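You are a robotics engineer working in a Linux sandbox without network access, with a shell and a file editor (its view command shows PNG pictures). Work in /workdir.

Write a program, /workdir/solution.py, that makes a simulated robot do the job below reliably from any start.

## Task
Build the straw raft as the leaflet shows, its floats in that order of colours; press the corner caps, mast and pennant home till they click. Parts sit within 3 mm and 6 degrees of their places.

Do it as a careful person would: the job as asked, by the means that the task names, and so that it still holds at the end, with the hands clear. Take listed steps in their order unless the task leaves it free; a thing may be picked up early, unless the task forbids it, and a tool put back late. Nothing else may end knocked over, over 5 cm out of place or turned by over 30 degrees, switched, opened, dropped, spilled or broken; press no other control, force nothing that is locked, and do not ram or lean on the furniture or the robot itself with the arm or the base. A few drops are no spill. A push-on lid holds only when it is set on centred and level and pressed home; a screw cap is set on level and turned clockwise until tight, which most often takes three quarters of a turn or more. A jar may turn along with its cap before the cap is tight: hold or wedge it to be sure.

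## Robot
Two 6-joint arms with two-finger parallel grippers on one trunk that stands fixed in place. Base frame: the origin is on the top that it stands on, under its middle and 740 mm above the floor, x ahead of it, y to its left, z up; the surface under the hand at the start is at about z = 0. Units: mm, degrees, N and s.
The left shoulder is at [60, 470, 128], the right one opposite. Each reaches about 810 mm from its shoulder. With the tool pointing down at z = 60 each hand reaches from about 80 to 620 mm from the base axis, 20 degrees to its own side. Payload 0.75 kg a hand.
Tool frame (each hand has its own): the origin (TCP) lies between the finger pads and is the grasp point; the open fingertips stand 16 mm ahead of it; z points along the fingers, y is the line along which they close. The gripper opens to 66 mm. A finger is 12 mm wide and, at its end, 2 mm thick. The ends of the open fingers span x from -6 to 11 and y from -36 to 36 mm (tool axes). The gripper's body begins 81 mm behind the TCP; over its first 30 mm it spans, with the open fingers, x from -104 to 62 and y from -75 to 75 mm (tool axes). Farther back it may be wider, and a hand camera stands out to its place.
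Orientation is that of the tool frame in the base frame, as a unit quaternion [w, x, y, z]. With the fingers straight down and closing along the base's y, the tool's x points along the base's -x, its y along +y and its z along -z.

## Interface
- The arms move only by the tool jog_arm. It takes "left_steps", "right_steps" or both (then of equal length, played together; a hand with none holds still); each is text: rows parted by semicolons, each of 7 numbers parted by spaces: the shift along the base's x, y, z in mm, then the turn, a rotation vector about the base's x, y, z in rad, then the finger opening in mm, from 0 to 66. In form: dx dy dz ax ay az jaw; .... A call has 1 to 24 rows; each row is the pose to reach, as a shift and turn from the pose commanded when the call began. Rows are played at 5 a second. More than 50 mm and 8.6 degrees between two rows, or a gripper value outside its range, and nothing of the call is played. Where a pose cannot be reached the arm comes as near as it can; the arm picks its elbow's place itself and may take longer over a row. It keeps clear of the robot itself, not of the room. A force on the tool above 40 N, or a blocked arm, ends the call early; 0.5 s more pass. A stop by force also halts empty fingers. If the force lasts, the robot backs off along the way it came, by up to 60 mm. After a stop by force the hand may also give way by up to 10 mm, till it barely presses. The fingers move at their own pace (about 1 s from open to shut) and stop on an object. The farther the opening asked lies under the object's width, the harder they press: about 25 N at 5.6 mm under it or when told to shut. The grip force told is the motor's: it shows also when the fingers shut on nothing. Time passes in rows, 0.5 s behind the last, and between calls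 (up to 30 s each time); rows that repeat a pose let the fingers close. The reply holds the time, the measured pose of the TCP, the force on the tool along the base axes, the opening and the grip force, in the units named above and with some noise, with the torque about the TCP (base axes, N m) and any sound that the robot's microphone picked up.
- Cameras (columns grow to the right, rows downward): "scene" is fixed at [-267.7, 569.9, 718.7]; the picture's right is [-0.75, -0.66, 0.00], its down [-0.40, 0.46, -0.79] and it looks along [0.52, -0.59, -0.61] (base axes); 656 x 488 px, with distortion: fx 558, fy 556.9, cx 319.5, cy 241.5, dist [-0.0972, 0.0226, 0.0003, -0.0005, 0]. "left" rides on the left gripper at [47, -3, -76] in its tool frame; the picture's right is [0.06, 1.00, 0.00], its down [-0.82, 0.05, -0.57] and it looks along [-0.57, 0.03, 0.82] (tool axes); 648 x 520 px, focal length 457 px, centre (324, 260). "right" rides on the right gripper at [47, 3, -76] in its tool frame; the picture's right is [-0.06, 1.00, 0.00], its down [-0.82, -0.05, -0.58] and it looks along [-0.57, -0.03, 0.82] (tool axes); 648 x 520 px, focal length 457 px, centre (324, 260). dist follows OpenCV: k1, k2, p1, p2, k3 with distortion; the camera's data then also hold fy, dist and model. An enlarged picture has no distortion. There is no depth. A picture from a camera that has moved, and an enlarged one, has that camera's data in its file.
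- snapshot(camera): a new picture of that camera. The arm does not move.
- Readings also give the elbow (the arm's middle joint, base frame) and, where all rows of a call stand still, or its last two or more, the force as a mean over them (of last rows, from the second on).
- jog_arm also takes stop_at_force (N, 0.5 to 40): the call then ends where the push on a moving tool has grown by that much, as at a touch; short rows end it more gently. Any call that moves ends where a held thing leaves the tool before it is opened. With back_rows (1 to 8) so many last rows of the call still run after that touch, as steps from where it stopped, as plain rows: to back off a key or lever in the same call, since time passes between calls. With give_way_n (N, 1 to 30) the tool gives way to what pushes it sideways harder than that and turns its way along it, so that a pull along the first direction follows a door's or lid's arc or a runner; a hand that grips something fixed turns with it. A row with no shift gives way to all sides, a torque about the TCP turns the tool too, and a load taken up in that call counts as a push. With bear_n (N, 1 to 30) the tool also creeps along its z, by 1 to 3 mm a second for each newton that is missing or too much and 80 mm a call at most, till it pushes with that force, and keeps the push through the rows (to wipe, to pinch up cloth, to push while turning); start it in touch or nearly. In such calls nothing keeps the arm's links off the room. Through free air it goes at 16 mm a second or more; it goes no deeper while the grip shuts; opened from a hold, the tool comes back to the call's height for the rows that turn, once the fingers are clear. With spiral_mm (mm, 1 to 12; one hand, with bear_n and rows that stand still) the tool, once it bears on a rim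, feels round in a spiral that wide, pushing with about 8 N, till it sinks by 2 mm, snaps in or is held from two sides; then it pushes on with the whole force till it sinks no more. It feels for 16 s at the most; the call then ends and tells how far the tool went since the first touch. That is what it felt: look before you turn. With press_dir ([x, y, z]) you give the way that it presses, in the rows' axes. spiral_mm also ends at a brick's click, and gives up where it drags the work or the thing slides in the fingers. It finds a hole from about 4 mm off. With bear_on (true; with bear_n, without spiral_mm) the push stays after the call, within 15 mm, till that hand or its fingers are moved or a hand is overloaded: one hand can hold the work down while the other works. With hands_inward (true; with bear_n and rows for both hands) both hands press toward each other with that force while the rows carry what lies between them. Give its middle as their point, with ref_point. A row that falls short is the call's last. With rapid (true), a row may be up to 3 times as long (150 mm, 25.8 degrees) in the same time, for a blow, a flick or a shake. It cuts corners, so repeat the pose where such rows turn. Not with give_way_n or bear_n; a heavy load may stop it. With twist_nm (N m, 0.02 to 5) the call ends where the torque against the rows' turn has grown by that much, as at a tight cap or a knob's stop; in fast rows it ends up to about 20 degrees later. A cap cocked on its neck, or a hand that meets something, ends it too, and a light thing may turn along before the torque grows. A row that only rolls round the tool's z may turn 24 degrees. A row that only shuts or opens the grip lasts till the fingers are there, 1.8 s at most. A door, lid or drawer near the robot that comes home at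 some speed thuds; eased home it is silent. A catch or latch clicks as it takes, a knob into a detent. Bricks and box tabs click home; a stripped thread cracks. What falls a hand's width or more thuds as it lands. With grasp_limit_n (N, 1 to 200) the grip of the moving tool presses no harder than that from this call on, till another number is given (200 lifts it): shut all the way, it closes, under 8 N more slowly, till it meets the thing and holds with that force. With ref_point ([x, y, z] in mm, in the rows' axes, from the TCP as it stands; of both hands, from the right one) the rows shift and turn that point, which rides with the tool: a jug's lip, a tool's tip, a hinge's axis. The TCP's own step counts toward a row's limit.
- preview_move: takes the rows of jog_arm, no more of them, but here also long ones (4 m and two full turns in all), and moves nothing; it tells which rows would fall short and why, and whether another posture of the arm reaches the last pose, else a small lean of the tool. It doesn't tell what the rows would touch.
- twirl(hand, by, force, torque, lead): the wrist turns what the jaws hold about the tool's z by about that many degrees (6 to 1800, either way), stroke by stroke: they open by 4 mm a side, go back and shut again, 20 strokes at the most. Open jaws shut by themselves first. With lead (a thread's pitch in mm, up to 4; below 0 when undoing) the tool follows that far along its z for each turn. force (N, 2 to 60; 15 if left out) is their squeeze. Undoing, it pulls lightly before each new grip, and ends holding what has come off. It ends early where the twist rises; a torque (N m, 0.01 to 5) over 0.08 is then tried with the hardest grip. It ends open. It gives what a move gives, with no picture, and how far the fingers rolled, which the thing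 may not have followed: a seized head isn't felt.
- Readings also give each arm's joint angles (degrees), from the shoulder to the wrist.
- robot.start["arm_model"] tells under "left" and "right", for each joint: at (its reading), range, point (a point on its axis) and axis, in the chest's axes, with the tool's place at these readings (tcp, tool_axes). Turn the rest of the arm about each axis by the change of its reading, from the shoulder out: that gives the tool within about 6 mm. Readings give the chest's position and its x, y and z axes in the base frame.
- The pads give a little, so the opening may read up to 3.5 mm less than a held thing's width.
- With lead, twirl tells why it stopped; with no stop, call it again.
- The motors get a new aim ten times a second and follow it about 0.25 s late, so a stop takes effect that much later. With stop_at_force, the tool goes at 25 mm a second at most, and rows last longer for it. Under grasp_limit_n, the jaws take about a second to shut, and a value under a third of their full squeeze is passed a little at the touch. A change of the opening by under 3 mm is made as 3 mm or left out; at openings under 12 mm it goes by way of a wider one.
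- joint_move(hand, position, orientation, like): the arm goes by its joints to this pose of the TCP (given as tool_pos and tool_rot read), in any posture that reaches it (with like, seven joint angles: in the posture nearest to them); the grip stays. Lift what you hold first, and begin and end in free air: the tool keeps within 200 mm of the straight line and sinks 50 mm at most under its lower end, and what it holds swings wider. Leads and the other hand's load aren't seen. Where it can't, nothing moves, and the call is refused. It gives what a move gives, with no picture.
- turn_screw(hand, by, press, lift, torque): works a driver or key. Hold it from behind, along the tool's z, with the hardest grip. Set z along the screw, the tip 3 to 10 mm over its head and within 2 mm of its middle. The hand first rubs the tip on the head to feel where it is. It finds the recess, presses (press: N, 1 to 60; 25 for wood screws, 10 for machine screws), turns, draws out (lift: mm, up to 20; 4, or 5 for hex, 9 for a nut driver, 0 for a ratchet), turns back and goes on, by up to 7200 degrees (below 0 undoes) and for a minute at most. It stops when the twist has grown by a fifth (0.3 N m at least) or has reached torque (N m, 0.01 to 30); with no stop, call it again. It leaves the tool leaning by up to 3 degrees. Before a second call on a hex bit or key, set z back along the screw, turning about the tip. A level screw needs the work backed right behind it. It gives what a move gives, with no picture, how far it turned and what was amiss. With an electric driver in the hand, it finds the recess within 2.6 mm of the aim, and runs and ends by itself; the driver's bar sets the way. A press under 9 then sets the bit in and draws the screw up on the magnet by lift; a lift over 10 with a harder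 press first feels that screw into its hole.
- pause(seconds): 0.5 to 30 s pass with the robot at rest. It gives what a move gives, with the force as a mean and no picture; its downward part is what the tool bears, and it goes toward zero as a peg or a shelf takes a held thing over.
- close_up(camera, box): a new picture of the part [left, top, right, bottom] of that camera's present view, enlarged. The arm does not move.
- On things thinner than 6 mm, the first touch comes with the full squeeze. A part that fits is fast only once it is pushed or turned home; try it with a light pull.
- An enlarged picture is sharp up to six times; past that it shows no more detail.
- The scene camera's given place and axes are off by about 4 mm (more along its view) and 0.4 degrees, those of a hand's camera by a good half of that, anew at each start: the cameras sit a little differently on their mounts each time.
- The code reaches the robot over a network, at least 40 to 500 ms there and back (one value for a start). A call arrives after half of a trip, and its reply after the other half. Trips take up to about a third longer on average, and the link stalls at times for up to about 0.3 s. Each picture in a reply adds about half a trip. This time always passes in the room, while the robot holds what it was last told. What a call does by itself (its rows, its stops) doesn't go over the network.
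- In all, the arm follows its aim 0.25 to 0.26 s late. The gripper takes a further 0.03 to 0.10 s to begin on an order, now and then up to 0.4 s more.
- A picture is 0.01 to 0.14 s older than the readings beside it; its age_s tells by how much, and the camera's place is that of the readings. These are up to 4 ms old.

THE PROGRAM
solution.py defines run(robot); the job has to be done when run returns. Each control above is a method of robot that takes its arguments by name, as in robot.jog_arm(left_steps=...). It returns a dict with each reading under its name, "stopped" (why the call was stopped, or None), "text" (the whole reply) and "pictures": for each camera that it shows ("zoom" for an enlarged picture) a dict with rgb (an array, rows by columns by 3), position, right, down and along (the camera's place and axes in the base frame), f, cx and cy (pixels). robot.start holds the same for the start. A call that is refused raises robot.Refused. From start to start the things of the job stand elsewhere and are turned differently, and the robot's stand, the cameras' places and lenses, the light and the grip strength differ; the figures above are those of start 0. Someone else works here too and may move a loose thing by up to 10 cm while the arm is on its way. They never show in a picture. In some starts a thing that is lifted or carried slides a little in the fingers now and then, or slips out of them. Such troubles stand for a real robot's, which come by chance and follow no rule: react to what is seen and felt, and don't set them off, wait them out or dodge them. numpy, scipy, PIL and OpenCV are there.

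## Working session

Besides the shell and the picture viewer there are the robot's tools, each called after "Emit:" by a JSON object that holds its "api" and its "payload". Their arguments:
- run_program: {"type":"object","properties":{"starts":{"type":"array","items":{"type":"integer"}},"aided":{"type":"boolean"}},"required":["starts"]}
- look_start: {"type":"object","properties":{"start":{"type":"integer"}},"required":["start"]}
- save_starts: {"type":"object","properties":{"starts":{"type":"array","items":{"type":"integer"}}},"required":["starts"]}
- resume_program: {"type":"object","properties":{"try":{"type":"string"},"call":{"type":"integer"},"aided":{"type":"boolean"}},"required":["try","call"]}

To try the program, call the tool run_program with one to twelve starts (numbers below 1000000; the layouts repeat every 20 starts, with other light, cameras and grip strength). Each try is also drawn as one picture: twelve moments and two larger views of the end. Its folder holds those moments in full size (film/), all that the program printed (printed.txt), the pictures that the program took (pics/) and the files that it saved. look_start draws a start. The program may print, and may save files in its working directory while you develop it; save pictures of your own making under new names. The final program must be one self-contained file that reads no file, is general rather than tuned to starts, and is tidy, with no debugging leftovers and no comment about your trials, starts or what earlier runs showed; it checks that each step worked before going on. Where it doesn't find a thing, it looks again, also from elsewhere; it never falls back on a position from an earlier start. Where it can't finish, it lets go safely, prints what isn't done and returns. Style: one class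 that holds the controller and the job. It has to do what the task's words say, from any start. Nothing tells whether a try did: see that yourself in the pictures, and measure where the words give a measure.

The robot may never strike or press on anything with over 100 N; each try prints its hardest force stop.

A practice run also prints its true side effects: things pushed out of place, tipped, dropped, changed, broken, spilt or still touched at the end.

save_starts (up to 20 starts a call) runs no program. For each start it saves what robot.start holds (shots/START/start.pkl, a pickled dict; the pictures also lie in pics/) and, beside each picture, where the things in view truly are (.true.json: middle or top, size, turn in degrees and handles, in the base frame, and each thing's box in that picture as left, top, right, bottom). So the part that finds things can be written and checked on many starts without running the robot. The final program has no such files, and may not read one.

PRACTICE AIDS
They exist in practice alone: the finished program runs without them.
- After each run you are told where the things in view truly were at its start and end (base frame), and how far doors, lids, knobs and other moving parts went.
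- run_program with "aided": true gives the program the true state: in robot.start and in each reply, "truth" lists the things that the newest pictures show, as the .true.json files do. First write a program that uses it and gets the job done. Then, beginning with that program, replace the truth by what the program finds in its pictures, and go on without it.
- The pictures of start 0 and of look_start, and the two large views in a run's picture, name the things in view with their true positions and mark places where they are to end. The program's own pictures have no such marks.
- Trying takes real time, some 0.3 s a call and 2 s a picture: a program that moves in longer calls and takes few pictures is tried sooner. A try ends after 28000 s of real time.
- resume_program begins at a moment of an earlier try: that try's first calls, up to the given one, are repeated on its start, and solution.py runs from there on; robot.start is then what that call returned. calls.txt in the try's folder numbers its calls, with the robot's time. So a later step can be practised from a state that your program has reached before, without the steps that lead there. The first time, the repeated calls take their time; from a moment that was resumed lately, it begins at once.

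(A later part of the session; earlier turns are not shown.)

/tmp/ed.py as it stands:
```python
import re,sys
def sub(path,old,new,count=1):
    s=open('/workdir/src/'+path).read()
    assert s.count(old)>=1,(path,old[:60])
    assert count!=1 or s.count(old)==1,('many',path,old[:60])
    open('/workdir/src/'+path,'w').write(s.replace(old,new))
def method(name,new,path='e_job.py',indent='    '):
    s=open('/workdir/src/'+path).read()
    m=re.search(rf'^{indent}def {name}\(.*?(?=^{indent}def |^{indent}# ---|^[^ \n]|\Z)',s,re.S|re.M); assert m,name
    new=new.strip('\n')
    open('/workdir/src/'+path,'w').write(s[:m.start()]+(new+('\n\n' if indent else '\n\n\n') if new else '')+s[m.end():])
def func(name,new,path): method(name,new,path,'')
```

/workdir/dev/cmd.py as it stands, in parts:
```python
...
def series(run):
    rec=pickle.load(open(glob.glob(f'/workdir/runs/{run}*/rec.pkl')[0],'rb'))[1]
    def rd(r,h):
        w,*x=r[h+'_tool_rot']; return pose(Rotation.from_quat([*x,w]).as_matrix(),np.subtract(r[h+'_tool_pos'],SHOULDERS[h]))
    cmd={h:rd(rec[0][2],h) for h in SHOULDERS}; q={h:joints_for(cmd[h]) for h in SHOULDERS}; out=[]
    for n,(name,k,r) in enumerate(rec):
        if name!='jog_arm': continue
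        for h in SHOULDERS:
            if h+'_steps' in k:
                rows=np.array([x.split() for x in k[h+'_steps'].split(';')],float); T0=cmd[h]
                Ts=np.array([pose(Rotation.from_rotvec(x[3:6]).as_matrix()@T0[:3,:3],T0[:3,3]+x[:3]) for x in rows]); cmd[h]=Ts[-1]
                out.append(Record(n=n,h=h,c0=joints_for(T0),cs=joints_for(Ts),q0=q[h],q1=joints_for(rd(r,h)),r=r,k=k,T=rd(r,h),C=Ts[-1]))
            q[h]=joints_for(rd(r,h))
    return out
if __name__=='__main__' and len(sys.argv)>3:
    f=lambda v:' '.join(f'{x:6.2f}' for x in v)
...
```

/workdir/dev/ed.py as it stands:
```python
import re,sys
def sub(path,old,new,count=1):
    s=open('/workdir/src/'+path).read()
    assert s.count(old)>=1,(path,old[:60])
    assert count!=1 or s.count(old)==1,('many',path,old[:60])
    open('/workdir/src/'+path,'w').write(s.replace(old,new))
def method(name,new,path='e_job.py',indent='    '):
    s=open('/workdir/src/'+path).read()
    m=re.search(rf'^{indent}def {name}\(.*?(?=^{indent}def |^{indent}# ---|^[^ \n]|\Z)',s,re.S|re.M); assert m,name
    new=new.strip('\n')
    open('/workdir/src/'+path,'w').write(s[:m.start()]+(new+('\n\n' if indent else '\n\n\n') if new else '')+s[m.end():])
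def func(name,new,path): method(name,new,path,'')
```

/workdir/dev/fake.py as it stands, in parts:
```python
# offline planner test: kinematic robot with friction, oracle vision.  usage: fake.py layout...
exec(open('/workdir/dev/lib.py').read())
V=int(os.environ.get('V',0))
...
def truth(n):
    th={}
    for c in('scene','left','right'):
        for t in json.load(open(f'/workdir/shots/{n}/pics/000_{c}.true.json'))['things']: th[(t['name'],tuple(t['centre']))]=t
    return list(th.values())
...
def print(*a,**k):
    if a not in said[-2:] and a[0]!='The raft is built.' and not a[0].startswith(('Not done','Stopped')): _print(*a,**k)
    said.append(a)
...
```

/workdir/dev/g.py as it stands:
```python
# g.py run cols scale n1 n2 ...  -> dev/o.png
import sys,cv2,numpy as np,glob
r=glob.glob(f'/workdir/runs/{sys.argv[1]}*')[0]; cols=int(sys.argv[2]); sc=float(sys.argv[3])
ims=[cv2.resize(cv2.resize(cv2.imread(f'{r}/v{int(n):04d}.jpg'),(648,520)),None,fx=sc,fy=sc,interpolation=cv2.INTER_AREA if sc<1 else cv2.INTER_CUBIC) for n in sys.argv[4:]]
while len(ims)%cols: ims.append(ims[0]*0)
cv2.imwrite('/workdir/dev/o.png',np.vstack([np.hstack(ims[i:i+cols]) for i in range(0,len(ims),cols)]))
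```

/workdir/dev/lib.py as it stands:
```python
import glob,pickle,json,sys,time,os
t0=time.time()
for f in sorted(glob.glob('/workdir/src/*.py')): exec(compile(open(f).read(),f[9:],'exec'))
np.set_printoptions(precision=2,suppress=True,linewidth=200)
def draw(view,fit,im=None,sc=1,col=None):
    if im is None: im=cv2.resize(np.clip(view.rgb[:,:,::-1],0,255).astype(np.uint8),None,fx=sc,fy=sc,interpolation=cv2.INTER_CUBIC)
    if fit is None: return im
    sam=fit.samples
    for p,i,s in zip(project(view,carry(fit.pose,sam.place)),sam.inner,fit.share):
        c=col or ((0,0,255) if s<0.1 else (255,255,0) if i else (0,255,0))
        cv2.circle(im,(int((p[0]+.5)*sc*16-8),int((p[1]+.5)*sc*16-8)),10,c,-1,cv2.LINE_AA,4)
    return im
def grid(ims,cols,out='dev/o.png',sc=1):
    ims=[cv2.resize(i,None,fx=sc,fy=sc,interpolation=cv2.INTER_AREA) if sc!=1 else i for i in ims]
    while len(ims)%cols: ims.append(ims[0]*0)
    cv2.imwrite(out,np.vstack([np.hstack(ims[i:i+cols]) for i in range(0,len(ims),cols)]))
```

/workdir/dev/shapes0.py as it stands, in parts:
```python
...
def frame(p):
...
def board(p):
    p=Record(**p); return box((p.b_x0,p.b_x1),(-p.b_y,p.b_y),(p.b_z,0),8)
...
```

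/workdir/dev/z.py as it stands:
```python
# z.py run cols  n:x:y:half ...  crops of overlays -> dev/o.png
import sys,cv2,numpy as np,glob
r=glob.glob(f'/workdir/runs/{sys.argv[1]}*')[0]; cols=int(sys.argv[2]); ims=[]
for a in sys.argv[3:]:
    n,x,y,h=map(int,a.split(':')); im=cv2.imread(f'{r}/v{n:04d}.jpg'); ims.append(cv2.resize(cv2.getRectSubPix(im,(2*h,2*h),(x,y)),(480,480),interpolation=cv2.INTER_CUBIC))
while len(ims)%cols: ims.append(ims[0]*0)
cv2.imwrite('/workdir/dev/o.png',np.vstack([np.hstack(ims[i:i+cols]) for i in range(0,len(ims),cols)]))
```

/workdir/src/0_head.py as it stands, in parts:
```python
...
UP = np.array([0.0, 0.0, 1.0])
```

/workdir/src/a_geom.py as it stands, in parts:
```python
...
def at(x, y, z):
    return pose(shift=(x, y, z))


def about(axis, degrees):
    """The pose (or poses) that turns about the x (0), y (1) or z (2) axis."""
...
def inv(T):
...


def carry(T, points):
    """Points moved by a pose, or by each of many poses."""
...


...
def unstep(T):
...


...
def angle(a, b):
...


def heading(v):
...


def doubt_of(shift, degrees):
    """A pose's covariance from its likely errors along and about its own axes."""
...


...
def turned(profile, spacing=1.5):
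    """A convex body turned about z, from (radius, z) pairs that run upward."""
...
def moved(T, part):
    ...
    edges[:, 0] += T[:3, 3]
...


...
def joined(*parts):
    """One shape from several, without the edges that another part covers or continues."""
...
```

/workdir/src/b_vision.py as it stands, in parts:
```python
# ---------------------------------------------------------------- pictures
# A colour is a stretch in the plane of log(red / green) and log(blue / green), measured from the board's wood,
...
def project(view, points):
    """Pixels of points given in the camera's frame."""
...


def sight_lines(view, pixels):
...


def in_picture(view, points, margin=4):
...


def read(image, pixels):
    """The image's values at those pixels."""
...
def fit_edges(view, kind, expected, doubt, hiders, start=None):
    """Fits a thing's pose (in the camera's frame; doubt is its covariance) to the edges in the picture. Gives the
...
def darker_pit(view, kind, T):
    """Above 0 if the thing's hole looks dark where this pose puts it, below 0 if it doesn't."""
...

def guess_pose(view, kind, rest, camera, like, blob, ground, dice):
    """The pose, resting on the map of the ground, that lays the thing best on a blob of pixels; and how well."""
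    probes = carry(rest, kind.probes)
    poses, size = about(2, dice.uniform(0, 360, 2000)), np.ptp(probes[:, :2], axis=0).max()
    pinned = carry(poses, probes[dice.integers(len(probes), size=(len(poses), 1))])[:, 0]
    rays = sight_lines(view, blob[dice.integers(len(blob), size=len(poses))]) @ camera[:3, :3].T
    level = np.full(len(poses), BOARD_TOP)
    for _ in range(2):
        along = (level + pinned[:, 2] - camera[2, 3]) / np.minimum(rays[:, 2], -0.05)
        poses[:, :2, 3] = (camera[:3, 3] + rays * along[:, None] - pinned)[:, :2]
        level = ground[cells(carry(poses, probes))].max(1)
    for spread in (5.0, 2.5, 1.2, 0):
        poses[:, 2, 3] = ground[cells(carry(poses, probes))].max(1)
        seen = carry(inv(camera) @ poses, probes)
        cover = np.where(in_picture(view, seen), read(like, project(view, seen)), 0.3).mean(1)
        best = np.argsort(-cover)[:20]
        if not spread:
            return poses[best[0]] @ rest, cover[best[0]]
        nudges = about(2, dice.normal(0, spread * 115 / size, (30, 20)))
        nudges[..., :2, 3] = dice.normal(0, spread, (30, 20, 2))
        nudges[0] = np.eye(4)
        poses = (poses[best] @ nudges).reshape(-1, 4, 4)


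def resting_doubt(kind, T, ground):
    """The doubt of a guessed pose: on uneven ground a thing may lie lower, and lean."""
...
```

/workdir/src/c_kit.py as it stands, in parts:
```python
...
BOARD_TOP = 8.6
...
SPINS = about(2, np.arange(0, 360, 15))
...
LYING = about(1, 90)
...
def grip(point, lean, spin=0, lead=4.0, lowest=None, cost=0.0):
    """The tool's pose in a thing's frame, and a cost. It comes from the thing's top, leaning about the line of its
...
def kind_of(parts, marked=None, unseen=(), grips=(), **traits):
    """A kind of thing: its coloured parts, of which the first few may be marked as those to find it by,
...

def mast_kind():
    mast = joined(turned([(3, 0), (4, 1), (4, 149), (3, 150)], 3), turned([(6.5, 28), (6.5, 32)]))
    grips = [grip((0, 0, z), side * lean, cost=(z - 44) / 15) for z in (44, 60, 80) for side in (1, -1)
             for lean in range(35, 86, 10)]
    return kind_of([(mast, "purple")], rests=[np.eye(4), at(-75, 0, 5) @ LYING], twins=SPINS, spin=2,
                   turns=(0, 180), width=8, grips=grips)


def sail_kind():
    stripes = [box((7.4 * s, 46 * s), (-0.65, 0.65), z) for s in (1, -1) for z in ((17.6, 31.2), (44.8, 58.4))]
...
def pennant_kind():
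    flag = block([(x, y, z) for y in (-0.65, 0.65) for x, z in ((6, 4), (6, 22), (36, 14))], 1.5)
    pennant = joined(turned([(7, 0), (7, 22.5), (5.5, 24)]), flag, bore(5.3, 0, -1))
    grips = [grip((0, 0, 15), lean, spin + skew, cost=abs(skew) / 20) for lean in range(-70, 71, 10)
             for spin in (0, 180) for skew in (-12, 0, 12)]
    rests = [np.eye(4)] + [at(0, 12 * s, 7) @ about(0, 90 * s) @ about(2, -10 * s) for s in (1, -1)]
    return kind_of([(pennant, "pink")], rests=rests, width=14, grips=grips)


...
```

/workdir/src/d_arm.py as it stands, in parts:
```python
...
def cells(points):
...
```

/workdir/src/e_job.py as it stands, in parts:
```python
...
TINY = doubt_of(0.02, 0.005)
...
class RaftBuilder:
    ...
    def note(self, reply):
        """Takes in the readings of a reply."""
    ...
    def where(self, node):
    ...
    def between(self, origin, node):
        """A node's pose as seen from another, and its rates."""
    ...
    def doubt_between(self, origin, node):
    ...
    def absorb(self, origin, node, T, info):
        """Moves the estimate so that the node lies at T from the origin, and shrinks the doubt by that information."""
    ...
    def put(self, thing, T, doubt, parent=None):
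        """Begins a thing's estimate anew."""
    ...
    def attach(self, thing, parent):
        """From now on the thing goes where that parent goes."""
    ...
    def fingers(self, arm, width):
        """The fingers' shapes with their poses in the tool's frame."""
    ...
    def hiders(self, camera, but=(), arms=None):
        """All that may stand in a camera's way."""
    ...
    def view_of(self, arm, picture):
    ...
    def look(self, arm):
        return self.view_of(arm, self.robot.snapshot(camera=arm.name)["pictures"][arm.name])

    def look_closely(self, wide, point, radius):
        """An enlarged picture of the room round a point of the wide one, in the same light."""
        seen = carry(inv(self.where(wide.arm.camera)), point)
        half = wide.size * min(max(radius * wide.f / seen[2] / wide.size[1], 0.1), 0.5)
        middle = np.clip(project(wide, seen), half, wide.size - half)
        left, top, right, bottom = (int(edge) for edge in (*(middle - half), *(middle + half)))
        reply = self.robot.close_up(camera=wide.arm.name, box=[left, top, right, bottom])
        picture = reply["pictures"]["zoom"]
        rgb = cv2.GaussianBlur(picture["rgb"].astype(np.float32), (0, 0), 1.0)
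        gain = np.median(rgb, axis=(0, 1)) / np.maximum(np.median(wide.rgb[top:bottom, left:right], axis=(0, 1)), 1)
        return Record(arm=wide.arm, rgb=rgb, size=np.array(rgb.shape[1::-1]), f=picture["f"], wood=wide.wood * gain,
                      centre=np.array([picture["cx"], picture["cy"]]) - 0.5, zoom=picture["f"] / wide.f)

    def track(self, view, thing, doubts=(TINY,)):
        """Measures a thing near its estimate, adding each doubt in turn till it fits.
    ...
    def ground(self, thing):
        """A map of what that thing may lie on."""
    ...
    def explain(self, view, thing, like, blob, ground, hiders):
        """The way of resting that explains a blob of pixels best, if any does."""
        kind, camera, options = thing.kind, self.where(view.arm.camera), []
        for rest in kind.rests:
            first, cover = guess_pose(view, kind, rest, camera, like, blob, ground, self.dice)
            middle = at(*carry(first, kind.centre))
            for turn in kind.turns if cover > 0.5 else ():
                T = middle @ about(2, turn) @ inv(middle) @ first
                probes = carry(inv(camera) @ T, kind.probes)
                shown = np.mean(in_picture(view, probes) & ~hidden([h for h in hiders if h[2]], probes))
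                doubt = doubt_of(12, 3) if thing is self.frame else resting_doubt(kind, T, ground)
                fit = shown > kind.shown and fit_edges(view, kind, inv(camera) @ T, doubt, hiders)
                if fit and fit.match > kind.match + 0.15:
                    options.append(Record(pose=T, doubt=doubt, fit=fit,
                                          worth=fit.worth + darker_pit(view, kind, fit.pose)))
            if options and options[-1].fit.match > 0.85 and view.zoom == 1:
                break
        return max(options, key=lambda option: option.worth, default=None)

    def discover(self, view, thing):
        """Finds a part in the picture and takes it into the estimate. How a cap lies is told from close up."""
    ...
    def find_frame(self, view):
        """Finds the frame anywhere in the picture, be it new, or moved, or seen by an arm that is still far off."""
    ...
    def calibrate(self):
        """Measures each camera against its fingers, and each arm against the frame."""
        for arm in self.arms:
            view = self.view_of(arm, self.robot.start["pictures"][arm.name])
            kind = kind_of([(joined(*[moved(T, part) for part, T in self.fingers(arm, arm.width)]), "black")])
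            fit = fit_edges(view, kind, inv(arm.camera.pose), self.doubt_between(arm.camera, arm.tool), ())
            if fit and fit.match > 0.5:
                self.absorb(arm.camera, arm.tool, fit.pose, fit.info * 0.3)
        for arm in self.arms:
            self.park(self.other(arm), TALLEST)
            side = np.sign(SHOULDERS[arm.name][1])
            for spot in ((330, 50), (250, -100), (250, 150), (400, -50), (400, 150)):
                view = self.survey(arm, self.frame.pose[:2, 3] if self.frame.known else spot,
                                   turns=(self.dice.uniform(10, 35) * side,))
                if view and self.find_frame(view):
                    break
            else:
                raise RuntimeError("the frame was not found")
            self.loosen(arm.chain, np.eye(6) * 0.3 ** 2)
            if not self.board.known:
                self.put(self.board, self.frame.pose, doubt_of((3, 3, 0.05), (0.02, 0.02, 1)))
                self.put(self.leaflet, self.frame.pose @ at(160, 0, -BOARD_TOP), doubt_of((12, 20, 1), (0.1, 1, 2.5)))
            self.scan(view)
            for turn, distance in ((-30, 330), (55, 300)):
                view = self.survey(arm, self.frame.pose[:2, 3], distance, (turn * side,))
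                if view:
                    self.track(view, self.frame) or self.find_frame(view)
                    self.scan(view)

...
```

```bash
cd /workdir && ls runs runs/014*/ | head -80 && cat runs/014*/printed.txt | cut -c1-170 | head -120; python3 dev/g.py 014 2 1 7 56
```

```text
runs:
002_start1
003_start0
004_start0
005_start22
005_start7
006_start22
007_start4
008_start4
009_start4
010_start27
011_start27
012_start27
013_start27
014_start27

runs/014_start27/:
calls.txt
film
film.png
pics
printed.txt
rec.pkl
solution.py
v0000.jpg
v0003.jpg
v0004.jpg
v0005.jpg
v0007.jpg
v0008.jpg
v0010.jpg
v0013.jpg
v0015.jpg
v0017.jpg
v0020.jpg
v0021.jpg
v0025.jpg
v0028.jpg
v0032.jpg
v0036.jpg
v0038.jpg
v0041.jpg
v0045.jpg
v0048.jpg
v0052.jpg
v0056.jpg
v0058.jpg
v1000.jpg
  0     0    see l0 hand n224 m0.99 d[ 1.3  0.4 -2.9][0.2 0.1 0.1] sd2.5>[0.1 0.1 0.3][0.2 0.2 0.1]
  0     0    see r1000 hand n221 m0.99 d[ 2.7 -0.6 -3.2][-0.1  0.2  0.2] sd2.5>[0.1 0.1 0.2][0.2 0.2 0.1]
  1     3  park<0 right   tcp[ 232 -401  259] lean6 w66.0 f[5 2 4]
  2     6  station<1 left -> True  tcp[206 115 282] lean3 w66.0 f[  5 -12   5]
  3     6    see l3 frame n1417 m0.78 d[-0.7  0.6 -4.1][ 1.7 -0.2 -0.8] sd43.7>[0.5 0.2 0.6][0.2 0.2 0.1]
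  3     6    see l3 frame n1408 m0.79 d[-0. -0.  0.][ 0. -0.  0.] sd4.1>[0.3 0.2 0.5][0.1 0.1 0.1]
  3     6    see l3 board n129 m0.83 d[-0.2 24.2  0.1][0.1 0.  0. ] sd16.4>[0.6 2.7 0.6][0.1 0.1 0.2]
  3     6    see l3 leaflet n63 m1.00 d[  0.7 -20.8  -0.7][-0.   0.6 -1. ] sd21.0>[5.2 2.8 1.7][0.2 1.  0.7]
  3     6     see l3 bar n221 m0.97 d[-1.8 -0.8 -0.5][-0.2 -0.   0.9] sd5.1>[2.2 2.7 3.1][1.2 0.6 0.5]
  3     6  FOUND bar [ 383.6 -180.2   26.1] x[ 1. -0.  0.] z[-0.  0.  1.]
  4     6     see l4 cap n94 m0.87 d[-0.3 -0.4 -0.2][ 0.3 -0.1  0. ] sd4.9>[0.2 0.5 1. ][0.4 0.4 0. ]
  4     6  FOUND cap [197.6 -51.7   8.4] x[0.8 0.6 0. ] z[ 0. -0.  1.]
  5     6     see l5 cap n94 m0.83 d[ 0.4  0.2 -0.1][-0.3  0.1 -0. ] sd4.3>[0.2 0.5 1. ][0.5 0.5 0. ]
  5     6  FOUND cap [354.5 104.6  17.1] x[ 0.3 -1.  -0. ] z[ 0. -0.  1.]
  6    18  station<5 left -> True  tcp[362 176 229] lean18 w66.0 f[ 9 -7  4]
  7    18    see l7 frame n1498 m0.86 d[5.7 4.1 4. ][-0.5 -0.4  0.2] sd3.7>[0.1 0.3 0.3][0.1 0.1 0.1]
  7    18    see l7 frame n1454 m0.84 d[ 0. -0. -0.][-0.  0. -0.] sd0.3>[0.1 0.2 0.2][0.1 0.1 0. ]
  7    18    see l7 board n131 m0.75 d[ 0.6 -2.4 -0.2][-0.1 -0.1  0. ] sd2.2>[0.3 1.8 0.3][0.1 0.1 0.1]
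  7    18    see l7 leaflet n57 m1.00 d[-2.3 -1.7  0.2][-0.   0.1 -0.1] sd5.1>[3.  2.5 1.4][0.1 0.8 0.4]
  7    18    see l7 bar n287 m0.99 d[-0.1  0.1 -0.1][-0.2  0.1 -0.1] sd2.7>[0.3 0.6 0.4][0.9 0.3 0.3]
  7    18    see l7 cap n94 m1.00 d[-0.2 -0.2 -0.1][ 0.1 -0.  -0. ] sd0.8>[0.2 0.1 0.4][0.4 0.4 0. ]
  7    18     see l7 bar n286 m0.99 d[ 0.1 -1.6 -0.7][-1.9  0.3 -0.1] sd5.1>[0.3 1.7 1. ][1.4 0.6 1. ]
  7    18  FOUND bar [ 383.8 -228.5   25.9] x[ 1. -0. -0.] z[0. 0. 1.]
  8    18     see l8 cap n85 m1.00 d[-0.7 -1.6  0.2][ 0.1  0.  -0. ] sd3.9>[0.4 1.2 0.8][0.7 0.6 0. ]
  8    18  FOUND cap [ 253.7 -178.8   17.3] x[ 1.   0.1 -0. ] z[ 0. -0.  1.]
  8    18     see l7 deck n422 m0.92 d[ 2.3 -2.3 -0.5][-0.2 -0.1 -1.1] sd5.1>[0.3 1.7 0.9][0.7 0.4 0.9]
  8    18  FOUND deck [ 382.5 -290.    27.6] x[ 1. -0.  0.] z[-0.  0.  1.]
  8    18     see l7 mast n164 m0.72 d[-2.9 -1.7  0.5][-0.4  0.1 -0. ] sd4.1>[2.4 0.9 0.8][0.5 1.3 0. ]
  8    18  FOUND mast [ 334.1 -446.6   75.4] x[ 0.4  0.9 -0. ] z[-0.  0.  1.]
  8    18     see l7 sail n348 m0.86 d[ 0.3 -1.3 -0.1][-0.4 -0.2  0.4] sd3.8>[0.4 1.9 0.7][0.9 0.4 1.2]
  8    18  FOUND sail [ 431.6 -353.2   53.5] x[-1.  0.  0.] z[ 0. -0.  1.]
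  8    18     see l7 pennant n135 m0.68 d[ 0.6 -3.6 -0.1][ -0.3   0.3 -14. ] sd3.7>[1.6 0.5 0.8][0.9 1.3 0.9]
  8    18  FOUND pennant [ 253.7 -247.4   20.5] x[ 0.4  0.9 -0. ] z[-0.  0.  1.]
  9    27  station<8 left -> True  tcp[200 -27 199] lean18 w66.0 f[-3 15 -5]
 10    27    see l10 frame n1414 m0.55 d[-0.2 -0.3 -0.3][-0.  0. -0.] sd0.9>[0.2 0.1 0.2][0.1 0.1 0.1]
 10    27    see l10 frame n1413 m0.52 d[-0.  -0.  -0.1][0.  0.1 0. ] sd0.2>[0.2 0.1 0.2][0.1 0.1 0.1]
 10    27    MISS l10 board n35 m0.03
 10    27    see l10 leaflet n82 m0.93 d[1.2 4.1 0. ][-0.1  0.1  0.1] sd3.0>[2.7 1.5 1.2][0.1 0.7 0.4]
 10    27    see l10 bar n139 m0.92 d[-1.  -0.4 -1.2][-0.1 -0.5  0.2] sd0.5>[0.3 0.3 0.4][0.7 0.1 0.1]
 10    27    see l10 cap n44 m1.00 d[-1.8 -1.3 -1.4][ 0.7 -0.7  0. ] sd3.1>[0.7 2.  2. ][2.  1.1 0. ]
 10    27    see l10 cap n46 m1.00 d[-1.  -2.1 -1.8][-0.4 -0.2 -0. ] sd1.2>[0.2 0.3 0.4][0.6 0.5 0. ]
 11    33  park<10 left   tcp[231 404 260] lean5 w66.0 f[ 4 -1  5]
 12    36  station<11 right -> True  tcp[259 -89 273] lean2 w66.0 f[ -6 -13  -8]
 13    36    see r13 frame n1057 m0.91 d[ 0.8  6.2 -6.6][-2.5  0.2  1.7] sd31.8>[0.3 0.2 0.5][0.2 0.2 0.1]
 13    36    see r13 frame n1328 m0.79 d[-0.   0.   0.2][-0.   0.1 -0. ] sd3.8>[0.2 0.1 0.4][0.2 0.2 0.1]
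 13    36    see r13 bar n181 m1.00 d[-0.2  0.7  0.2][-0.8  0.  -0.1] sd0.7>[0.3 0.1 0.7][0.5 0.2 0.1]
 13    36    see r13 bar n212 m0.74 d[0.  0.6 0.7][-0.3 -0.4  0.6] sd1.7>[0.4 0.2 0.7][0.8 0.2 0.1]
 13    36    see r13 cap n78 m1.00 d[-1.5  4.2 -2.7][ 1.4  0.3 -0. ] sd2.0>[0.3 0.4 0.6][1.3 1.  0. ]
 13    36     see r13 yellow float n117 m0.95 d[ 3.8  3.3 -3.4][ 0.   0.3 -0.1] sd5.1>[2.5 2.  2.4][0.  0.6 0.5]
 13    36  FOUND yellow float [474.9 229.3  19.8] x[-0. -1. -0.] z[-0. -0.  1.]
 14    42  station<13 right -> True  tcp[ 364 -136  222] lean3 w66.0 f[-10 -10  -5]
 15    42    see r15 frame n1535 m0.65 d[-1.7  4.5  3.2][ 0.3  0.1 -0. ] sd2.0>[0.1 0.2 0.3][0.1 0.1 0. ]
 15    42    see r15 frame n1535 m0.65 d[-0.  0. -0.][ 0. -0.  0.] sd0.3>[0.1 0.1 0.2][0.1 0.1 0. ]
 15    42    see r15 leaflet n48 m0.98 d[-4.8  3.9  3.7][ 0.1 -0.7  0.1] sd2.5>[2.  1.2 0.9][0.1 0.6 0.2]
 15    42    see r15 yellow float n133 m0.96 d[ 2.5 -2.   2.1][-0.  -0.3 -0.3] sd2.5>[0.9 0.3 0.7][0.  0.2 0.1]
 15    42    see r15 cap n94 m1.00 d[0.4 0.4 0.4][-0.1  0.  -0. ] sd0.9>[0.1 0.2 0.3][0.4 0.3 0. ]
 15    42    see r15 cap n73 m0.95 d[ 1.  -2.2  3.2][ 0.5  0.6 -0. ] sd0.6>[0.2 0.1 0.3][0.9 0.9 0. ]
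 15    42     see r15 red float n133 m0.94 d[ 1.2 -1.  -3.2][ 0.  -0.1  0.3] sd5.1>[3.2 0.5 2.2][0.  0.3 0.1]
 15    42  FOUND red float [301.7 231.6  19.9] x[-0. -1.  0.] z[0. 0. 1.]
 15    42     see r15 blue float n133 m0.98 d[ 2.  -1.4 -4.3][-0.   0.2 -0. ] sd5.1>[3.1 0.9 2.1][0.  0.3 0.2]
 15    42  FOUND blue float [258.  234.5  18.8] x[-0. -1. -0.] z[-0. -0.  1.]
 15    42     see r15 blue float n129 m1.00 d[-0.8 -0.3 -0.7][-0.  -4.7 -0.6] sd5.1>[3.4 0.4 1.8][0.  0.4 0.1]
 15    42  FOUND blue float [431.7 240.8  22.4] x[-0.  -1.   0.1] z[0.  0.1 1. ]
 15    42     see r15 yellow float n132 m0.98 d[ 2.   0.4 -5.8][-0.   0.4  0.8] sd5.1>[3.2 0.2 2.2][0.  0.4 0.1]
 15    42  FOUND yellow float [389.  234.4  17.3] x[-0. -1. -0.] z[-0. -0.  1.]
 15    42     see r15 red float n132 m0.96 d[ 2.2 -0.5 -5.8][0.  0.3 0.4] sd5.1>[3.2 0.2 2.2][0.  0.3 0.1]
 15    42  FOUND red float [345.1 235.2  17.3] x[-0. -1. -0.] z[-0. -0.  1.]
 16    48  station<15 right -> True  tcp[284 -12 200] lean5 w66.0 f[ -9 -20  -8]
 17    48    see r17 frame n1436 m0.64 d[0.4 0.4 0.7][-0.1 -0.1  0.1] sd1.0>[0.1 0.1 0.2][0.1 0.1 0. ]
 17    48    see r17 frame n1437 m0.63 d[-0.  0.  0.][-0.  0.  0.] sd0.2>[0.1 0.1 0.1][0.1 0.1 0. ]
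 17    48    see r17 red float n30 m0.83 d[6.3 0.5 4.7][ 0.  -0.7  0.1] sd3.2>[0.3 0.2 0.5][0.  0.2 0.1]
 17    48    see r17 bar n137 m0.91 d[ 0.5 -0.1  0.1][ 0.2 -0.   0.1] sd0.3>[0.2 0.2 0.2][0.4 0.1 0.1]
 17    48    see r17 cap n74 m0.71 d[0.7 0.1 0.4][-0.2  0.3 -0. ] sd0.4>[0.1 0.2 0.3][0.8 0.6 0. ]
 17    48 calibrate<0  
 17    48 station<17 right -> False  tcp[283 -12 200] lean5 w66.0 f[ -9 -20  -8]
 18    51 park<17 left   tcp[231 399 253] lean5 w66.0 f[0 0 2]
 18    51 station<18 right -> False  tcp[283 -12 200] lean5 w66.0 f[ -7 -18  -8]
 19    53 station<18 left -> True  tcp[159 286 274] lean2 w66.0 f[-1  5 -6]
 20    53   see l20 frame n756 m0.76 d[2.1 0.8 1.6][-0.  -0.2  0.1] sd0.8>[0.3 0.2 0.3][0.1 0.1 0. ]
 20    53   see l20 red float n132 m1.00 d[0.9 0.8 2. ][-0.  -0.2  0. ] sd3.2>[0.2 0.2 0.4][0.  0.1 0.1]
 20    53   see l20 yellow float n132 m0.76 d[ 0.1 -0.3  1.1][-0.   0.1 -0. ] sd0.8>[0.2 0.3 0.3][0.  0.1 0.1]
 20    53   see l20 blue float n134 m1.00 d[3.2 1.2 2.5][ 0.  -0.4  0.1] sd3.1>[0.2 0.2 0.4][0.  0.1 0.1]
 20    53   see l20 blue float n132 m0.79 d[12.   0.6 -2. ][0.  4.3 0.8] sd4.5>[0.5 1.7 1.7][0.  1.6 1.6]
 20    53   see l20 yellow float n132 m0.98 d[ 4.8 -0.3  3.6][-0.  -0.5 -0. ] sd3.2>[0.2 0.2 0.3][0.  0.1 0.1]
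 20    53   see l20 red float n133 m1.00 d[-0.2  0.1  0.2][ 0.   0.1 -0. ] sd0.4>[0.2 0.2 0.3][0.  0.1 0.1]
 20    53   see l20 cap n84 m0.91 d[ 0.9 -0.8  1.5][ 0.3  0.5 -0. ] sd0.3>[0.2 0.1 0.2][0.7 0.6 0. ]
 21    53    see l21 cap n94 m0.87 d[ 0.4  0.2 -0.4][-0.  -0.2 -0. ] sd3.7>[0.3 0.1 0.8][0.4 0.4 0. ]
 21    53 FOUND cap [187.8 178.4   8.2] x[-0.8  0.6  0. ] z[ 0. -0.  1.]
 21    53 station<21 right -> False  tcp[284 -11 200] lean5 w66.0 f[ -7 -15  -6]
 22    59 park<21 left   tcp[228 404 256] lean6 w66.0 f[ 3 -2  6]
 22    59 station<22 right -> False  tcp[284 -11 200] lean5 w66.0 f[ -5 -11  -4]
 22    59 station<22 right -> False  tcp[284 -11 200] lean5 w66.0 f[ -5 -11  -4]
 23    61 park<22 left   tcp[232 398 246] lean4 w66.0 f[0 1 5]
 23    61 station<23 right -> False  tcp[284 -11 200] lean5 w66.0 f[ -5 -10  -3]
 24    65 station<23 left -> True  tcp[128 272 279] lean3 w66.0 f[-1  4 -7]
 25    65   see l25 frame n888 m0.76 d[ 0.3  0.8 -0.6][ 0.1 -0.   0. ] sd0.6>[0.2 0.3 0.3][0.1 0.1 0. ]
 25    65   see l25 red float n63 m1.00 d[-0.   0.3  0.3][-0. -0.  0.] sd0.4>[0.3 0.2 0.4][0.  0.1 0.1]
 25    65   see l25 blue float n101 m1.00 d[-0.1  0.1 -0. ][ 0. -0.  0.] sd0.4>[0.3 0.2 0.4][0.  0.1 0.1]
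 25    65   see l25 red float n51 m1.00 d[ 0. -0.  0.][-0. -0.  0.] sd0.4>[0.3 0.2 0.3][0.  0.1 0.1]
 25    65   see l25 bar n295 m0.95 d[ 0.  -0.   0.4][-0.1  0.  -0. ] sd0.3>[0.2 0.3 0.2][0.4 0.1 0.1]
 25    65   see l25 bar n295 m0.94 d[0.1 0.  0.2][-0.   0.1 -0. ] sd0.3>[0.3 0.3 0.2][0.7 0.1 0.1]
 25    65   see l25 cap n88 m1.00 d[ 0.   0.1 -0.6][-0.1 -0.   0. ] sd0.3>[0.1 0.2 0.3][0.4 0.3 0. ]
 25    65   see l25 cap n74 m1.00 d[0.4 0.1 0.1][ 0.1 -0.1  0. ] sd0.3>[0.1 0.3 0.3][0.5 0.5 0. ]
 25    65   see l25 cap n94 m1.00 d[-0.3  0.2 -0. ][ 0.1  0.1 -0. ] sd0.8>[0.4 0.2 0.8][0.4 0.4 0. ]
 25    65   see l25 deck n384 m0.96 d[0.1 0.2 0.3][-0.   0.1 -0.1] sd1.7>[0.3 0.9 0.5][0.5 0.2 0.5]
 25    65   MISS l25 mast n24 m0.00
 25    65   see l25 sail n106 m0.79 d[ 0.  -1.2  0.5][ 0.1  0.  -0.1] sd1.8>[0.4 1.2 0.5][0.8 0.4 0.9]
 25    65   see l25 pennant n127 m0.53 d[-0.2 -0.1 -0. ][ 0.   0.1 -0.1] sd1.5>[0.7 0.5 0.5][0.8 1.1 0.8]
 25    65    see l25 ring n96 m0.61 d[-0.2 -3.4 -0. ][-0.4 -0.3  0. ] sd3.6>[0.2 0.9 0.8][0.8 1.  0. ]
 25    65 FOUND ring [126.4 -50.7   5.5] x[1.  0.2 0. ] z[-0.  0.  1.]
 25    65 station<25 right -> False  tcp[285 -11 200] lean5 w66.0 f[-3 -9 -4]
 26    69 park<25 left   tcp[227 399 256] lean6 w66.0 f[ 3 -1  6]
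 26    69 station<26 right -> False  tcp[285 -11 199] lean5 w66.0 f[-2 -6 -2]
 27    72 station<26 left -> True  tcp[326 235 272] lean2 w66.0 f[-6  5 -5]
 28    72   see l28 frame n713 m0.78 d[-0.3 -0.2  0.3][-0.  0. -0.] sd0.5>[0.1 0.2 0.3][0.1 0.1 0. ]
 28    72   see l28 red float n54 m0.89 d[ 0.1 -0.1  0.1][0. 0. 0.] sd0.4>[0.2 0.1 0.3][0.  0.1 0.1]
 28    72   see l28 yellow float n130 m0.96 d[ 0.1 -0.2 -0.2][-0. -0.  0.] sd0.4>[0.2 0.2 0.3][0.  0.1 0.1]
 28    72   see l28 blue float n134 m0.98 d[ 0.1 -0.1  0.1][-0.   0.   0.1] sd1.7>[0.2 0.2 0.4][0.  0.3 0.2]
 28    72   see l28 yellow float n134 m1.00 d[ 0.  -0.   0.1][-0. -0.  0.] sd0.3>[0.2 0.1 0.3][0.  0.1 0.1]
 28    72   see l28 red float n95 m0.94 d[-0.  0. -0.][-0. -0.  0.] sd0.3>[0.1 0.1 0.2][0.  0.1 0.1]
```

View /workdir/dev/o.png

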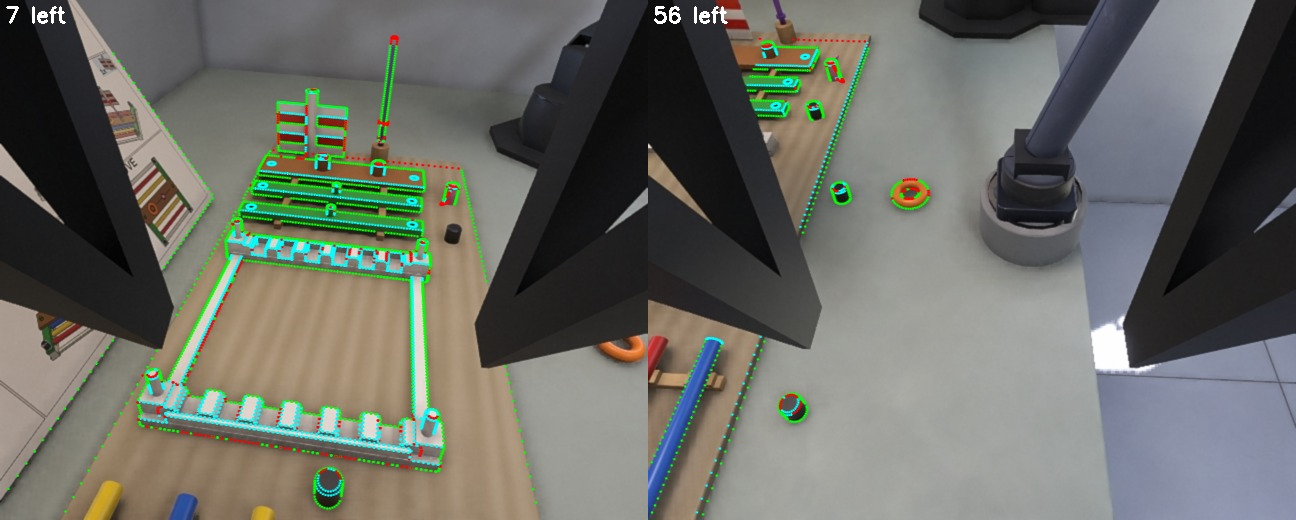

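```bash
cd /workdir && python3 dev/z.py 014 3 56:262:193:30 56:187:72:30 7:450:195:30 && grep -n "ring\|pennant" runs/014*/printed.txt runs/010*/printed.txt | cut -c1-190 | head -40
```

```text
runs/014_start27/printed.txt:32:  8    18     see l7 pennant n135 m0.68 d[ 0.6 -3.6 -0.1][ -0.3   0.3 -14. ] sd3.7>[1.6 0.5 0.8][0.9 1.3 0.9]
runs/014_start27/printed.txt:33:  8    18  FOUND pennant [ 253.7 -247.4   20.5] x[ 0.4  0.9 -0. ] z[-0.  0.  1.]
runs/014_start27/printed.txt:108: 25    65   see l25 pennant n127 m0.53 d[-0.2 -0.1 -0. ][ 0.   0.1 -0.1] sd1.5>[0.7 0.5 0.5][0.8 1.1 0.8]
runs/014_start27/printed.txt:109: 25    65    see l25 ring n96 m0.61 d[-0.2 -3.4 -0. ][-0.4 -0.3  0. ] sd3.6>[0.2 0.9 0.8][0.8 1.  0. ]
runs/014_start27/printed.txt:110: 25    65 FOUND ring [126.4 -50.7   5.5] x[1.  0.2 0. ] z[-0.  0.  1.]
runs/014_start27/printed.txt:156: 36    92   see l36 ring n96 m0.62 d[ 0.   0.1 -0.1][ 0.1  0.3 -0. ] sd0.9>[0.1 0.7 0.6][0.6 0.8 0. ]
runs/014_start27/printed.txt:158: 36    92   MISS l36 pennant n126 m0.47
runs/014_start27/printed.txt:198: 45   113   see l45 ring n68 m0.74 d[-0.1 -0.5 -0.4][ 0.  -0.1  0. ] sd0.6>[0.1 0.4 0.5][0.6 0.7 0. ]
runs/014_start27/printed.txt:234: 52   130   see l52 ring n58 m0.57 d[-0.   0.   0.1][-0.  -0.2 -0. ] sd0.5>[0.1 0.4 0.4][0.5 0.7 0. ]
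runs/014_start27/printed.txt:236: 52   130    see l52 pennant n132 m0.63 d[ 3.4 -0.6 -0.4][0.1 0.3 0.4] sd3.6>[1.7 0.5 0.8][1.  1.3 1. ]
runs/014_start27/printed.txt:237: 52   130 FOUND pennant [ 241.2 -247.5   20.1] x[-0.5  0.8 -0. ] z[-0.  0.  1.]
runs/014_start27/printed.txt:252: 56   141   see l56 ring n96 m0.64 d[ 0.  -0.  -0.1][-0.1  0.1  0. ] sd0.4>[0.1 0.4 0.4][0.5 0.6 0. ]
runs/014_start27/printed.txt:253: 56   141   see l56 pennant n136 m0.68 d[0.5 0.1 0.1][0.  0.1 0.5] sd1.7>[1.4 0.4 0.7][0.8 1.2 0.7]
runs/014_start27/printed.txt:266:Not done: red float, yellow float, blue float, blue float, yellow float, red float, bar, bar, cap, cap, cap, cap, deck, ring, mast, sail, pennant.
runs/014_start27/printed.txt:280:END ring True False [-256.   -36.3   -3.5]
runs/014_start27/printed.txt:283:END pennant True False [-138.  -229.7   11.6]
runs/010_start27/printed.txt:31:  8    18     see l7 pennant n132 m0.83 d[-0.5 -0.9 -0.1][ 0.2 -0.8 -3. ] sd3.7>[1.2 0.3 0.9][0.8 1.  0.8]
runs/010_start27/printed.txt:32:  8    18  FOUND pennant [ 246.6 -277.2   20.5] x[-0. -1.  0.] z[-0.  0.  1.]
runs/010_start27/printed.txt:85: 19    54   see r19 pennant n147 m0.91 d[-1.4  0.7  1.3][ 0.3 -0.5  0.6] sd1.1>[0.2 0.2 0.4][0.7 0.6 0.4]
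runs/010_start27/printed.txt:111: 24    64    see r24 ring n96 m0.68 d[-1.2 -2.4 -0.2][0.  0.6 1.9] sd3.6>[0.4 0.3 0.8][1.2 1.  6. ]
runs/010_start27/printed.txt:112: 24    64 FOUND ring [126.4 -52.4   5.3] x[ 0.6  0.8 -0. ] z[0. 0. 1.]
runs/010_start27/printed.txt:282:Not done: red float, yellow float, blue float, blue float, yellow float, red float, bar, bar, cap, cap, cap, cap, deck, ring, mast, sail, pennant.
runs/010_start27/printed.txt:296:END ring True False [-257.1  -35.5   -3.6]
runs/010_start27/printed.txt:299:END pennant True False [-131.9 -256.    12.4]
```

View /workdir/dev/o.png

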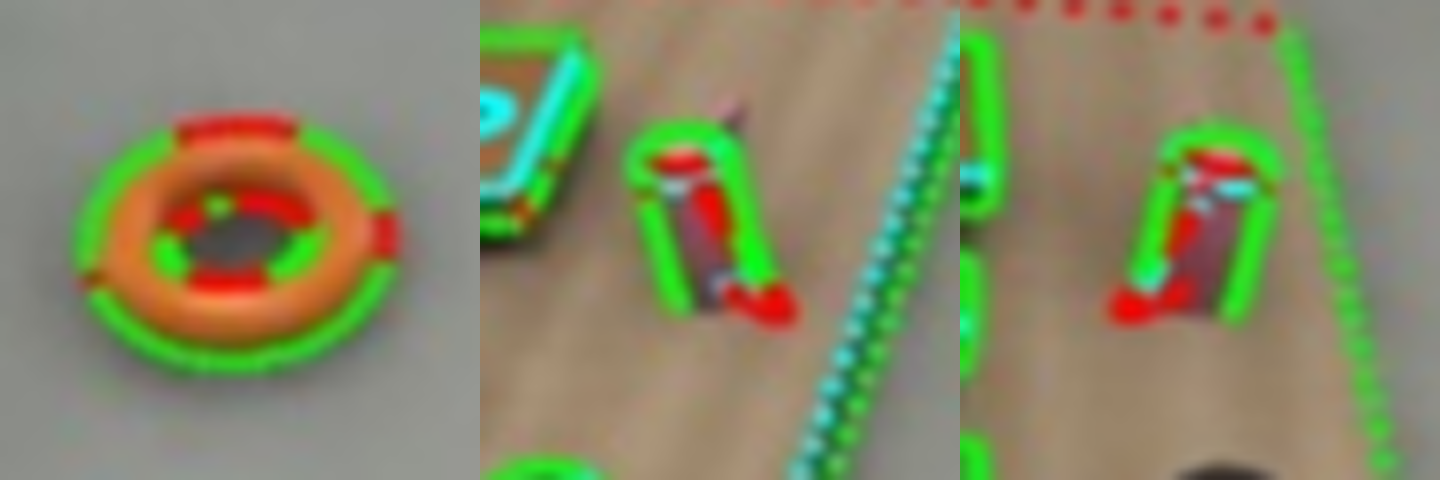

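```bash
cd /workdir && cat > /tmp/e1.py <<'EOF'
exec(open('/workdir/dev/ed.py').read())
sub('e_job.py','''                self.put(self.board, self.frame.pose, doubt_of((3, 3, 0.05), (0.02, 0.02, 1)))
                self.put(self.leaflet, self.frame.pose @ at(160, 0, -BOARD_TOP), doubt_of((12, 20, 1), (0.1, 1, 2.5)))
''','''                self.put(self.board, np.eye(4), doubt_of((3, 3, 0.05), (0.02, 0.02, 1)), self.frame)
                self.put(self.leaflet, at(160, 0, -BOARD_TOP), doubt_of((12, 20, 1), (0.1, 1, 2.5)), self.frame)
                self.attach(self.board, None)
                self.attach(self.leaflet, None)
''')
func('mast_kind','''
def mast_kind():
    top = joined(turned([(4, 29), (4, 149), (3, 150)], 3), turned([(6.5, 28), (6.5, 32)]))
    foot = turned([(3, 0), (4, 1), (4, 31)], 3)
    grips = [grip((0, 0, z), side * lean, cost=(z - 44) / 15) for z in (44, 60, 80) for side in (1, -1)
             for lean in range(35, 86, 10)]
    return kind_of([(top, "purple"), (foot, "purple")], marked=1, rests=[np.eye(4), at(-75, 0, 5) @ LYING],
                   twins=SPINS, spin=2, turns=(0, 180), width=8, grips=grips, match=0.6)
''','c_kit.py')
sub('c_kit.py','rests=rests, width=14, grips=grips)','rests=rests, width=14, grips=grips, match=0.65)')
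func('guess_pose','''
def guess_pose(view, kind, rest, camera, like, blob, ground, dice):
    """The pose, resting on the map of the ground, that lays the thing best on a blob of pixels; and how well."""
    probes = carry(rest, kind.probes)
    poses, size = about(2, dice.uniform(0, 360, 2000)), np.ptp(probes[:, :2], axis=0).max()
    pinned = carry(poses, probes[dice.integers(len(probes), size=(len(poses), 1))])[:, 0]
    rays = sight_lines(view, blob[dice.integers(len(blob), size=len(poses))]) @ camera[:3, :3].T
    level = np.full(len(poses), BOARD_TOP)
    for _ in range(2):
        along = (level + pinned[:, 2] - camera[2, 3]) / np.minimum(rays[:, 2], -0.05)
        poses[:, :2, 3] = (camera[:3, 3] + rays * along[:, None] - pinned)[:, :2]
        level = ground[cells(carry(poses, probes))].max(1)
    for spread in (5.0, 2.5, 1.2, 0):
        poses[:, 2, 3] = ground[cells(carry(poses, probes))].max(1)
        seen = carry(inv(camera) @ poses, probes)
        cover = np.where(in_picture(view, seen), read(like, project(view, seen)), 0.3).mean(1)
        best = np.argsort(-cover)[:80]
        best = best[np.argsort(-cover[best] - explained(view, blob, seen[best]))[:20]]
        if not spread:
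            return poses[best[0]] @ rest, cover[best[0]]
        nudges = about(2, dice.normal(0, spread * 115 / size, (30, 20)))
        nudges[..., :2, 3] = dice.normal(0, spread, (30, 20, 2))
        nudges[0] = np.eye(4)
        poses = (poses[best] @ nudges).reshape(-1, 4, 4)
''','b_vision.py')
sub('b_vision.py','''def guess_pose(''','''def explained(view, blob, points):
    """The share of a blob of pixels that each set of points covers."""
    gaps = np.linalg.norm(project(view, points)[..., None, :] - blob[::len(blob) // 60 + 1], axis=-1).min(-2)
    return np.mean(1 / (1 + (gaps / (1.5 + np.sqrt(len(blob) / 40))) ** 4), axis=-1)


def guess_pose(''')
sub('e_job.py','''                    options.append(Record(pose=T, doubt=doubt, fit=fit,
                                          worth=fit.worth + darker_pit(view, kind, fit.pose)))
''','''                    worth = (fit.worth + darker_pit(view, kind, fit.pose)
                             + 0.5 * explained(view, blob, carry(fit.pose, kind.probes)))
                    options.append(Record(pose=T, doubt=doubt, fit=fit, worth=worth))
''')
EOF
python3 /tmp/e1.py
cat > dev/replay.py <<'EOF'
# replay.py RUN LAYOUT [names]: fresh discovery in each recorded view against the truth
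exec(open('/workdir/dev/lib.py').read())
def truth(n):
    th={}
    for c in('scene','left','right'):
        for t in json.load(open(f'/workdir/shots/{n}/pics/000_{c}.true.json'))['things']: th[(t['name'],tuple(t['centre']))]=t
    return list(th.values())
def load(run):
    rec=pickle.load(open(glob.glob(f'/workdir/runs/{run}*')[0]+'/rec.pkl','rb'))[1]
    for _,_,r in rec:
        for p in r['pictures'].values(): p['rgb']=cv2.imdecode(p['rgb'],1)
    return rec
class Rep(RaftBuilder):
    def look_closely(s,wide,point,radius):
        seen=carry(inv(s.where(wide.arm.camera)),point); half=wide.size*min(max(radius*wide.f/seen[2]/wide.size[1],.1),.5)
        mid=np.clip(project(wide,seen),half,wide.size-half); z=wide.size[0]/2/half[0]; c=(wide.centre-mid+half)*z
        M=np.array([[z,0,c[0]-z*wide.centre[0]],[0,z,c[1]-z*wide.centre[1]]])
        return Record(arm=wide.arm,zoom=z,f=wide.f*z,size=wide.size,centre=c,wood=wide.wood,rgb=cv2.warpAffine(wide.rgb,M,tuple(wide.size),flags=cv2.INTER_CUBIC).clip(0,255))
def calibrated(rec,upto=10**9):
    b=Rep(Record(start=rec[0][2]))
    for arm in b.arms:
        view=b.view_of(arm,rec[0][2]['pictures'][arm.name])
        kind=kind_of([(joined(*[moved(T,part) for part,T in b.fingers(arm,arm.width)]),"black")])
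        fit=fit_edges(view,kind,inv(arm.camera.pose),b.doubt_between(arm.camera,arm.tool),()); b.absorb(arm.camera,arm.tool,fit.pose,fit.info*.3)
    views=[]; first=set()
    for n,(name,k,r) in enumerate(rec[:upto]):
        if name=='snapshot':
            arm=b.arms[k['camera']=='right']; v=b.view_of(arm,r['pictures'][arm.name]); v.no=n; v.reply=last; views.append(v)
            if arm.name not in first: b.find_frame(v); first.add(arm.name)
            else: b.track(v,b.frame)
            if not b.board.known:
                b.put(b.board,np.eye(4),doubt_of((3,3,.05),(.02,.02,1)),b.frame); b.put(b.leaflet,at(160,0,-BOARD_TOP),doubt_of((12,20,1),(.1,1,2.5)),b.frame); b.attach(b.board,None); b.attach(b.leaflet,None)
            b.track(v,b.board); b.track(v,b.leaflet)
        elif name!='close_up': b.note(r); last=r
    return b,views
if __name__=='__main__':
    b,views=calibrated(load(sys.argv[1]),62); th=truth(sys.argv[2]); m=[t for t in th if 'mast' in t['name']][0]['centre']; F=at(m[0]+40,m[1]+335,BOARD_TOP)
    print('board',unstep(inv(b.frame.pose)@b.board.pose))
    for v in views:
        b.note(v.reply); b.track(v,b.frame); out=[]; t0=time.time()
        for p in b.parts: p.known=False
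        absent=set()
        for p in b.parts:
            if p.name in absent or sys.argv[3:] and p.name.split()[-1] not in sys.argv[3:]: continue
            if not b.discover(v,p): absent.add(p.name); continue
            T=F@inv(b.where(b.frame))@b.where(p); c=carry(T,p.kind.centre)
            d=min([c-t['centre'] for t in th if t['name'].endswith(p.name)] or [c],key=np.linalg.norm)
            f=fit_edges(v,p.kind,b.between(v.arm.camera,p)[0],TINY,b.hiders(b.where(v.arm.camera),[p]))
            out.append(f"{p.name[:3]}{d.round().astype(int).tolist()}m{f.match:.2f}".replace(' ','')+(f'h{heading(T[:3,0]):.0f}' if p.name in('pennant','deck') else '')+(f't{angle(T[:3,2],UP):.0f}' if angle(T[:3,2],UP)>8 else ''))
        print(v.no,v.arm.name[0],f'{time.time()-t0:.0f}s',*out)
EOF
python3 dev/replay.py 014 7 mast pennant ring sail deck & python3 dev/replay.py 010 7 mast pennant ring sail deck > /tmp/r10.txt; wait; cat /tmp/r10.txt
```

```text
board [-0.12 -0.61 -0.03 -0.   -0.   -0.  ]
3 l 2s
7 l 2s dec[0,0,0]m0.93h0 mas[0,-7,0]m0.95 sai[0,-2,0]m0.86
10 l 0s
13 r 0s
15 r 2s
17 r 0s
20 l 2s
25 l 4s dec[-2,5,2]m0.95h-1
28 l 2s
32 l 1s
36 l 2s mas[65,-133,-79]m0.89t90
38 l 2s
41 l 1s
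45 l 1s pen[251,-256,20]m0.93h-87
48 l 2s
52 l 3s dec[-1,1,1]m0.90h-0
56 l 1s
58 l 1s
board [-0.24  0.33 -0.02 -0.   -0.   -0.  ]
3 l 2s
7 l 1s dec[0,0,0]m0.97h0 mas[-7,-208,-79]m0.92t89 sai[0,0,0]m0.89 pen[249,-255,21]m0.83h-94
10 l 0s
13 r 0s
15 r 1s
17 r 0s
19 r 2s dec[-1,0,1]m0.94h-0 pen[251,-255,21]m0.88h-89
21 l 1s
24 r 2s rin[0,1,-1]m0.70
26 r 1s dec[-15,-1,9]m0.75h-1 mas[1,0,0]m0.94
28 l 3s mas[4,-369,-79]m0.79t92 sai[1,-5,-1]m0.74 pen[251,-260,20]m0.98h-85
38 r 3s
39 l 3s
49 r 2s
57 r 1s
58 l 2s dec[-2,0,0]m0.93h1 sai[-2,-3,0]m0.79
60 l 2s dec[-2,-1,0]m0.97h-0 sai[-2,-3,0]m0.81
```

```bash
cd /workdir && cat > /tmp/v.py <<'EOF'
exec(open('/workdir/dev/lib.py').read())
d=pickle.load(open('runs/006_start22/exp2.pkl','rb')); data=d['data'] if isinstance(d,dict) else d[0]
ims=[]
for i,e in enumerate(data):
    def pics(x):
        if isinstance(x,dict):
            if 'rgb' in x: yield x['rgb']
            else:
                for v in x.values(): yield from pics(v)
        elif isinstance(x,(list,tuple)):
            for v in x: yield from pics(v)
    for im in pics(e):
        if im.ndim<3: im=cv2.imdecode(im,1)
        f=im.astype(float); o=((f[...,0]>1.5*f[...,1])&(f[...,1]>1.5*f[...,2])&(f[...,0]>140)).mean()
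        ims.append((o,i,im))
ims.sort(key=lambda t:-t[0]); print([(round(o,3),i) for o,i,_ in ims[:6]])
grid([cv2.resize(np.ascontiguousarray(im[::-1,::-1,::-1]),(648,520)) for _,_,im in ims[:2]],2)
EOF
python3 /tmp/v.py
```

```text
[(np.float64(0.132), 29), (np.float64(0.079), 19), (np.float64(0.013), 28), (np.float64(0.006), 43), (np.float64(0.005), 41), (np.float64(0.004), 14)]
```

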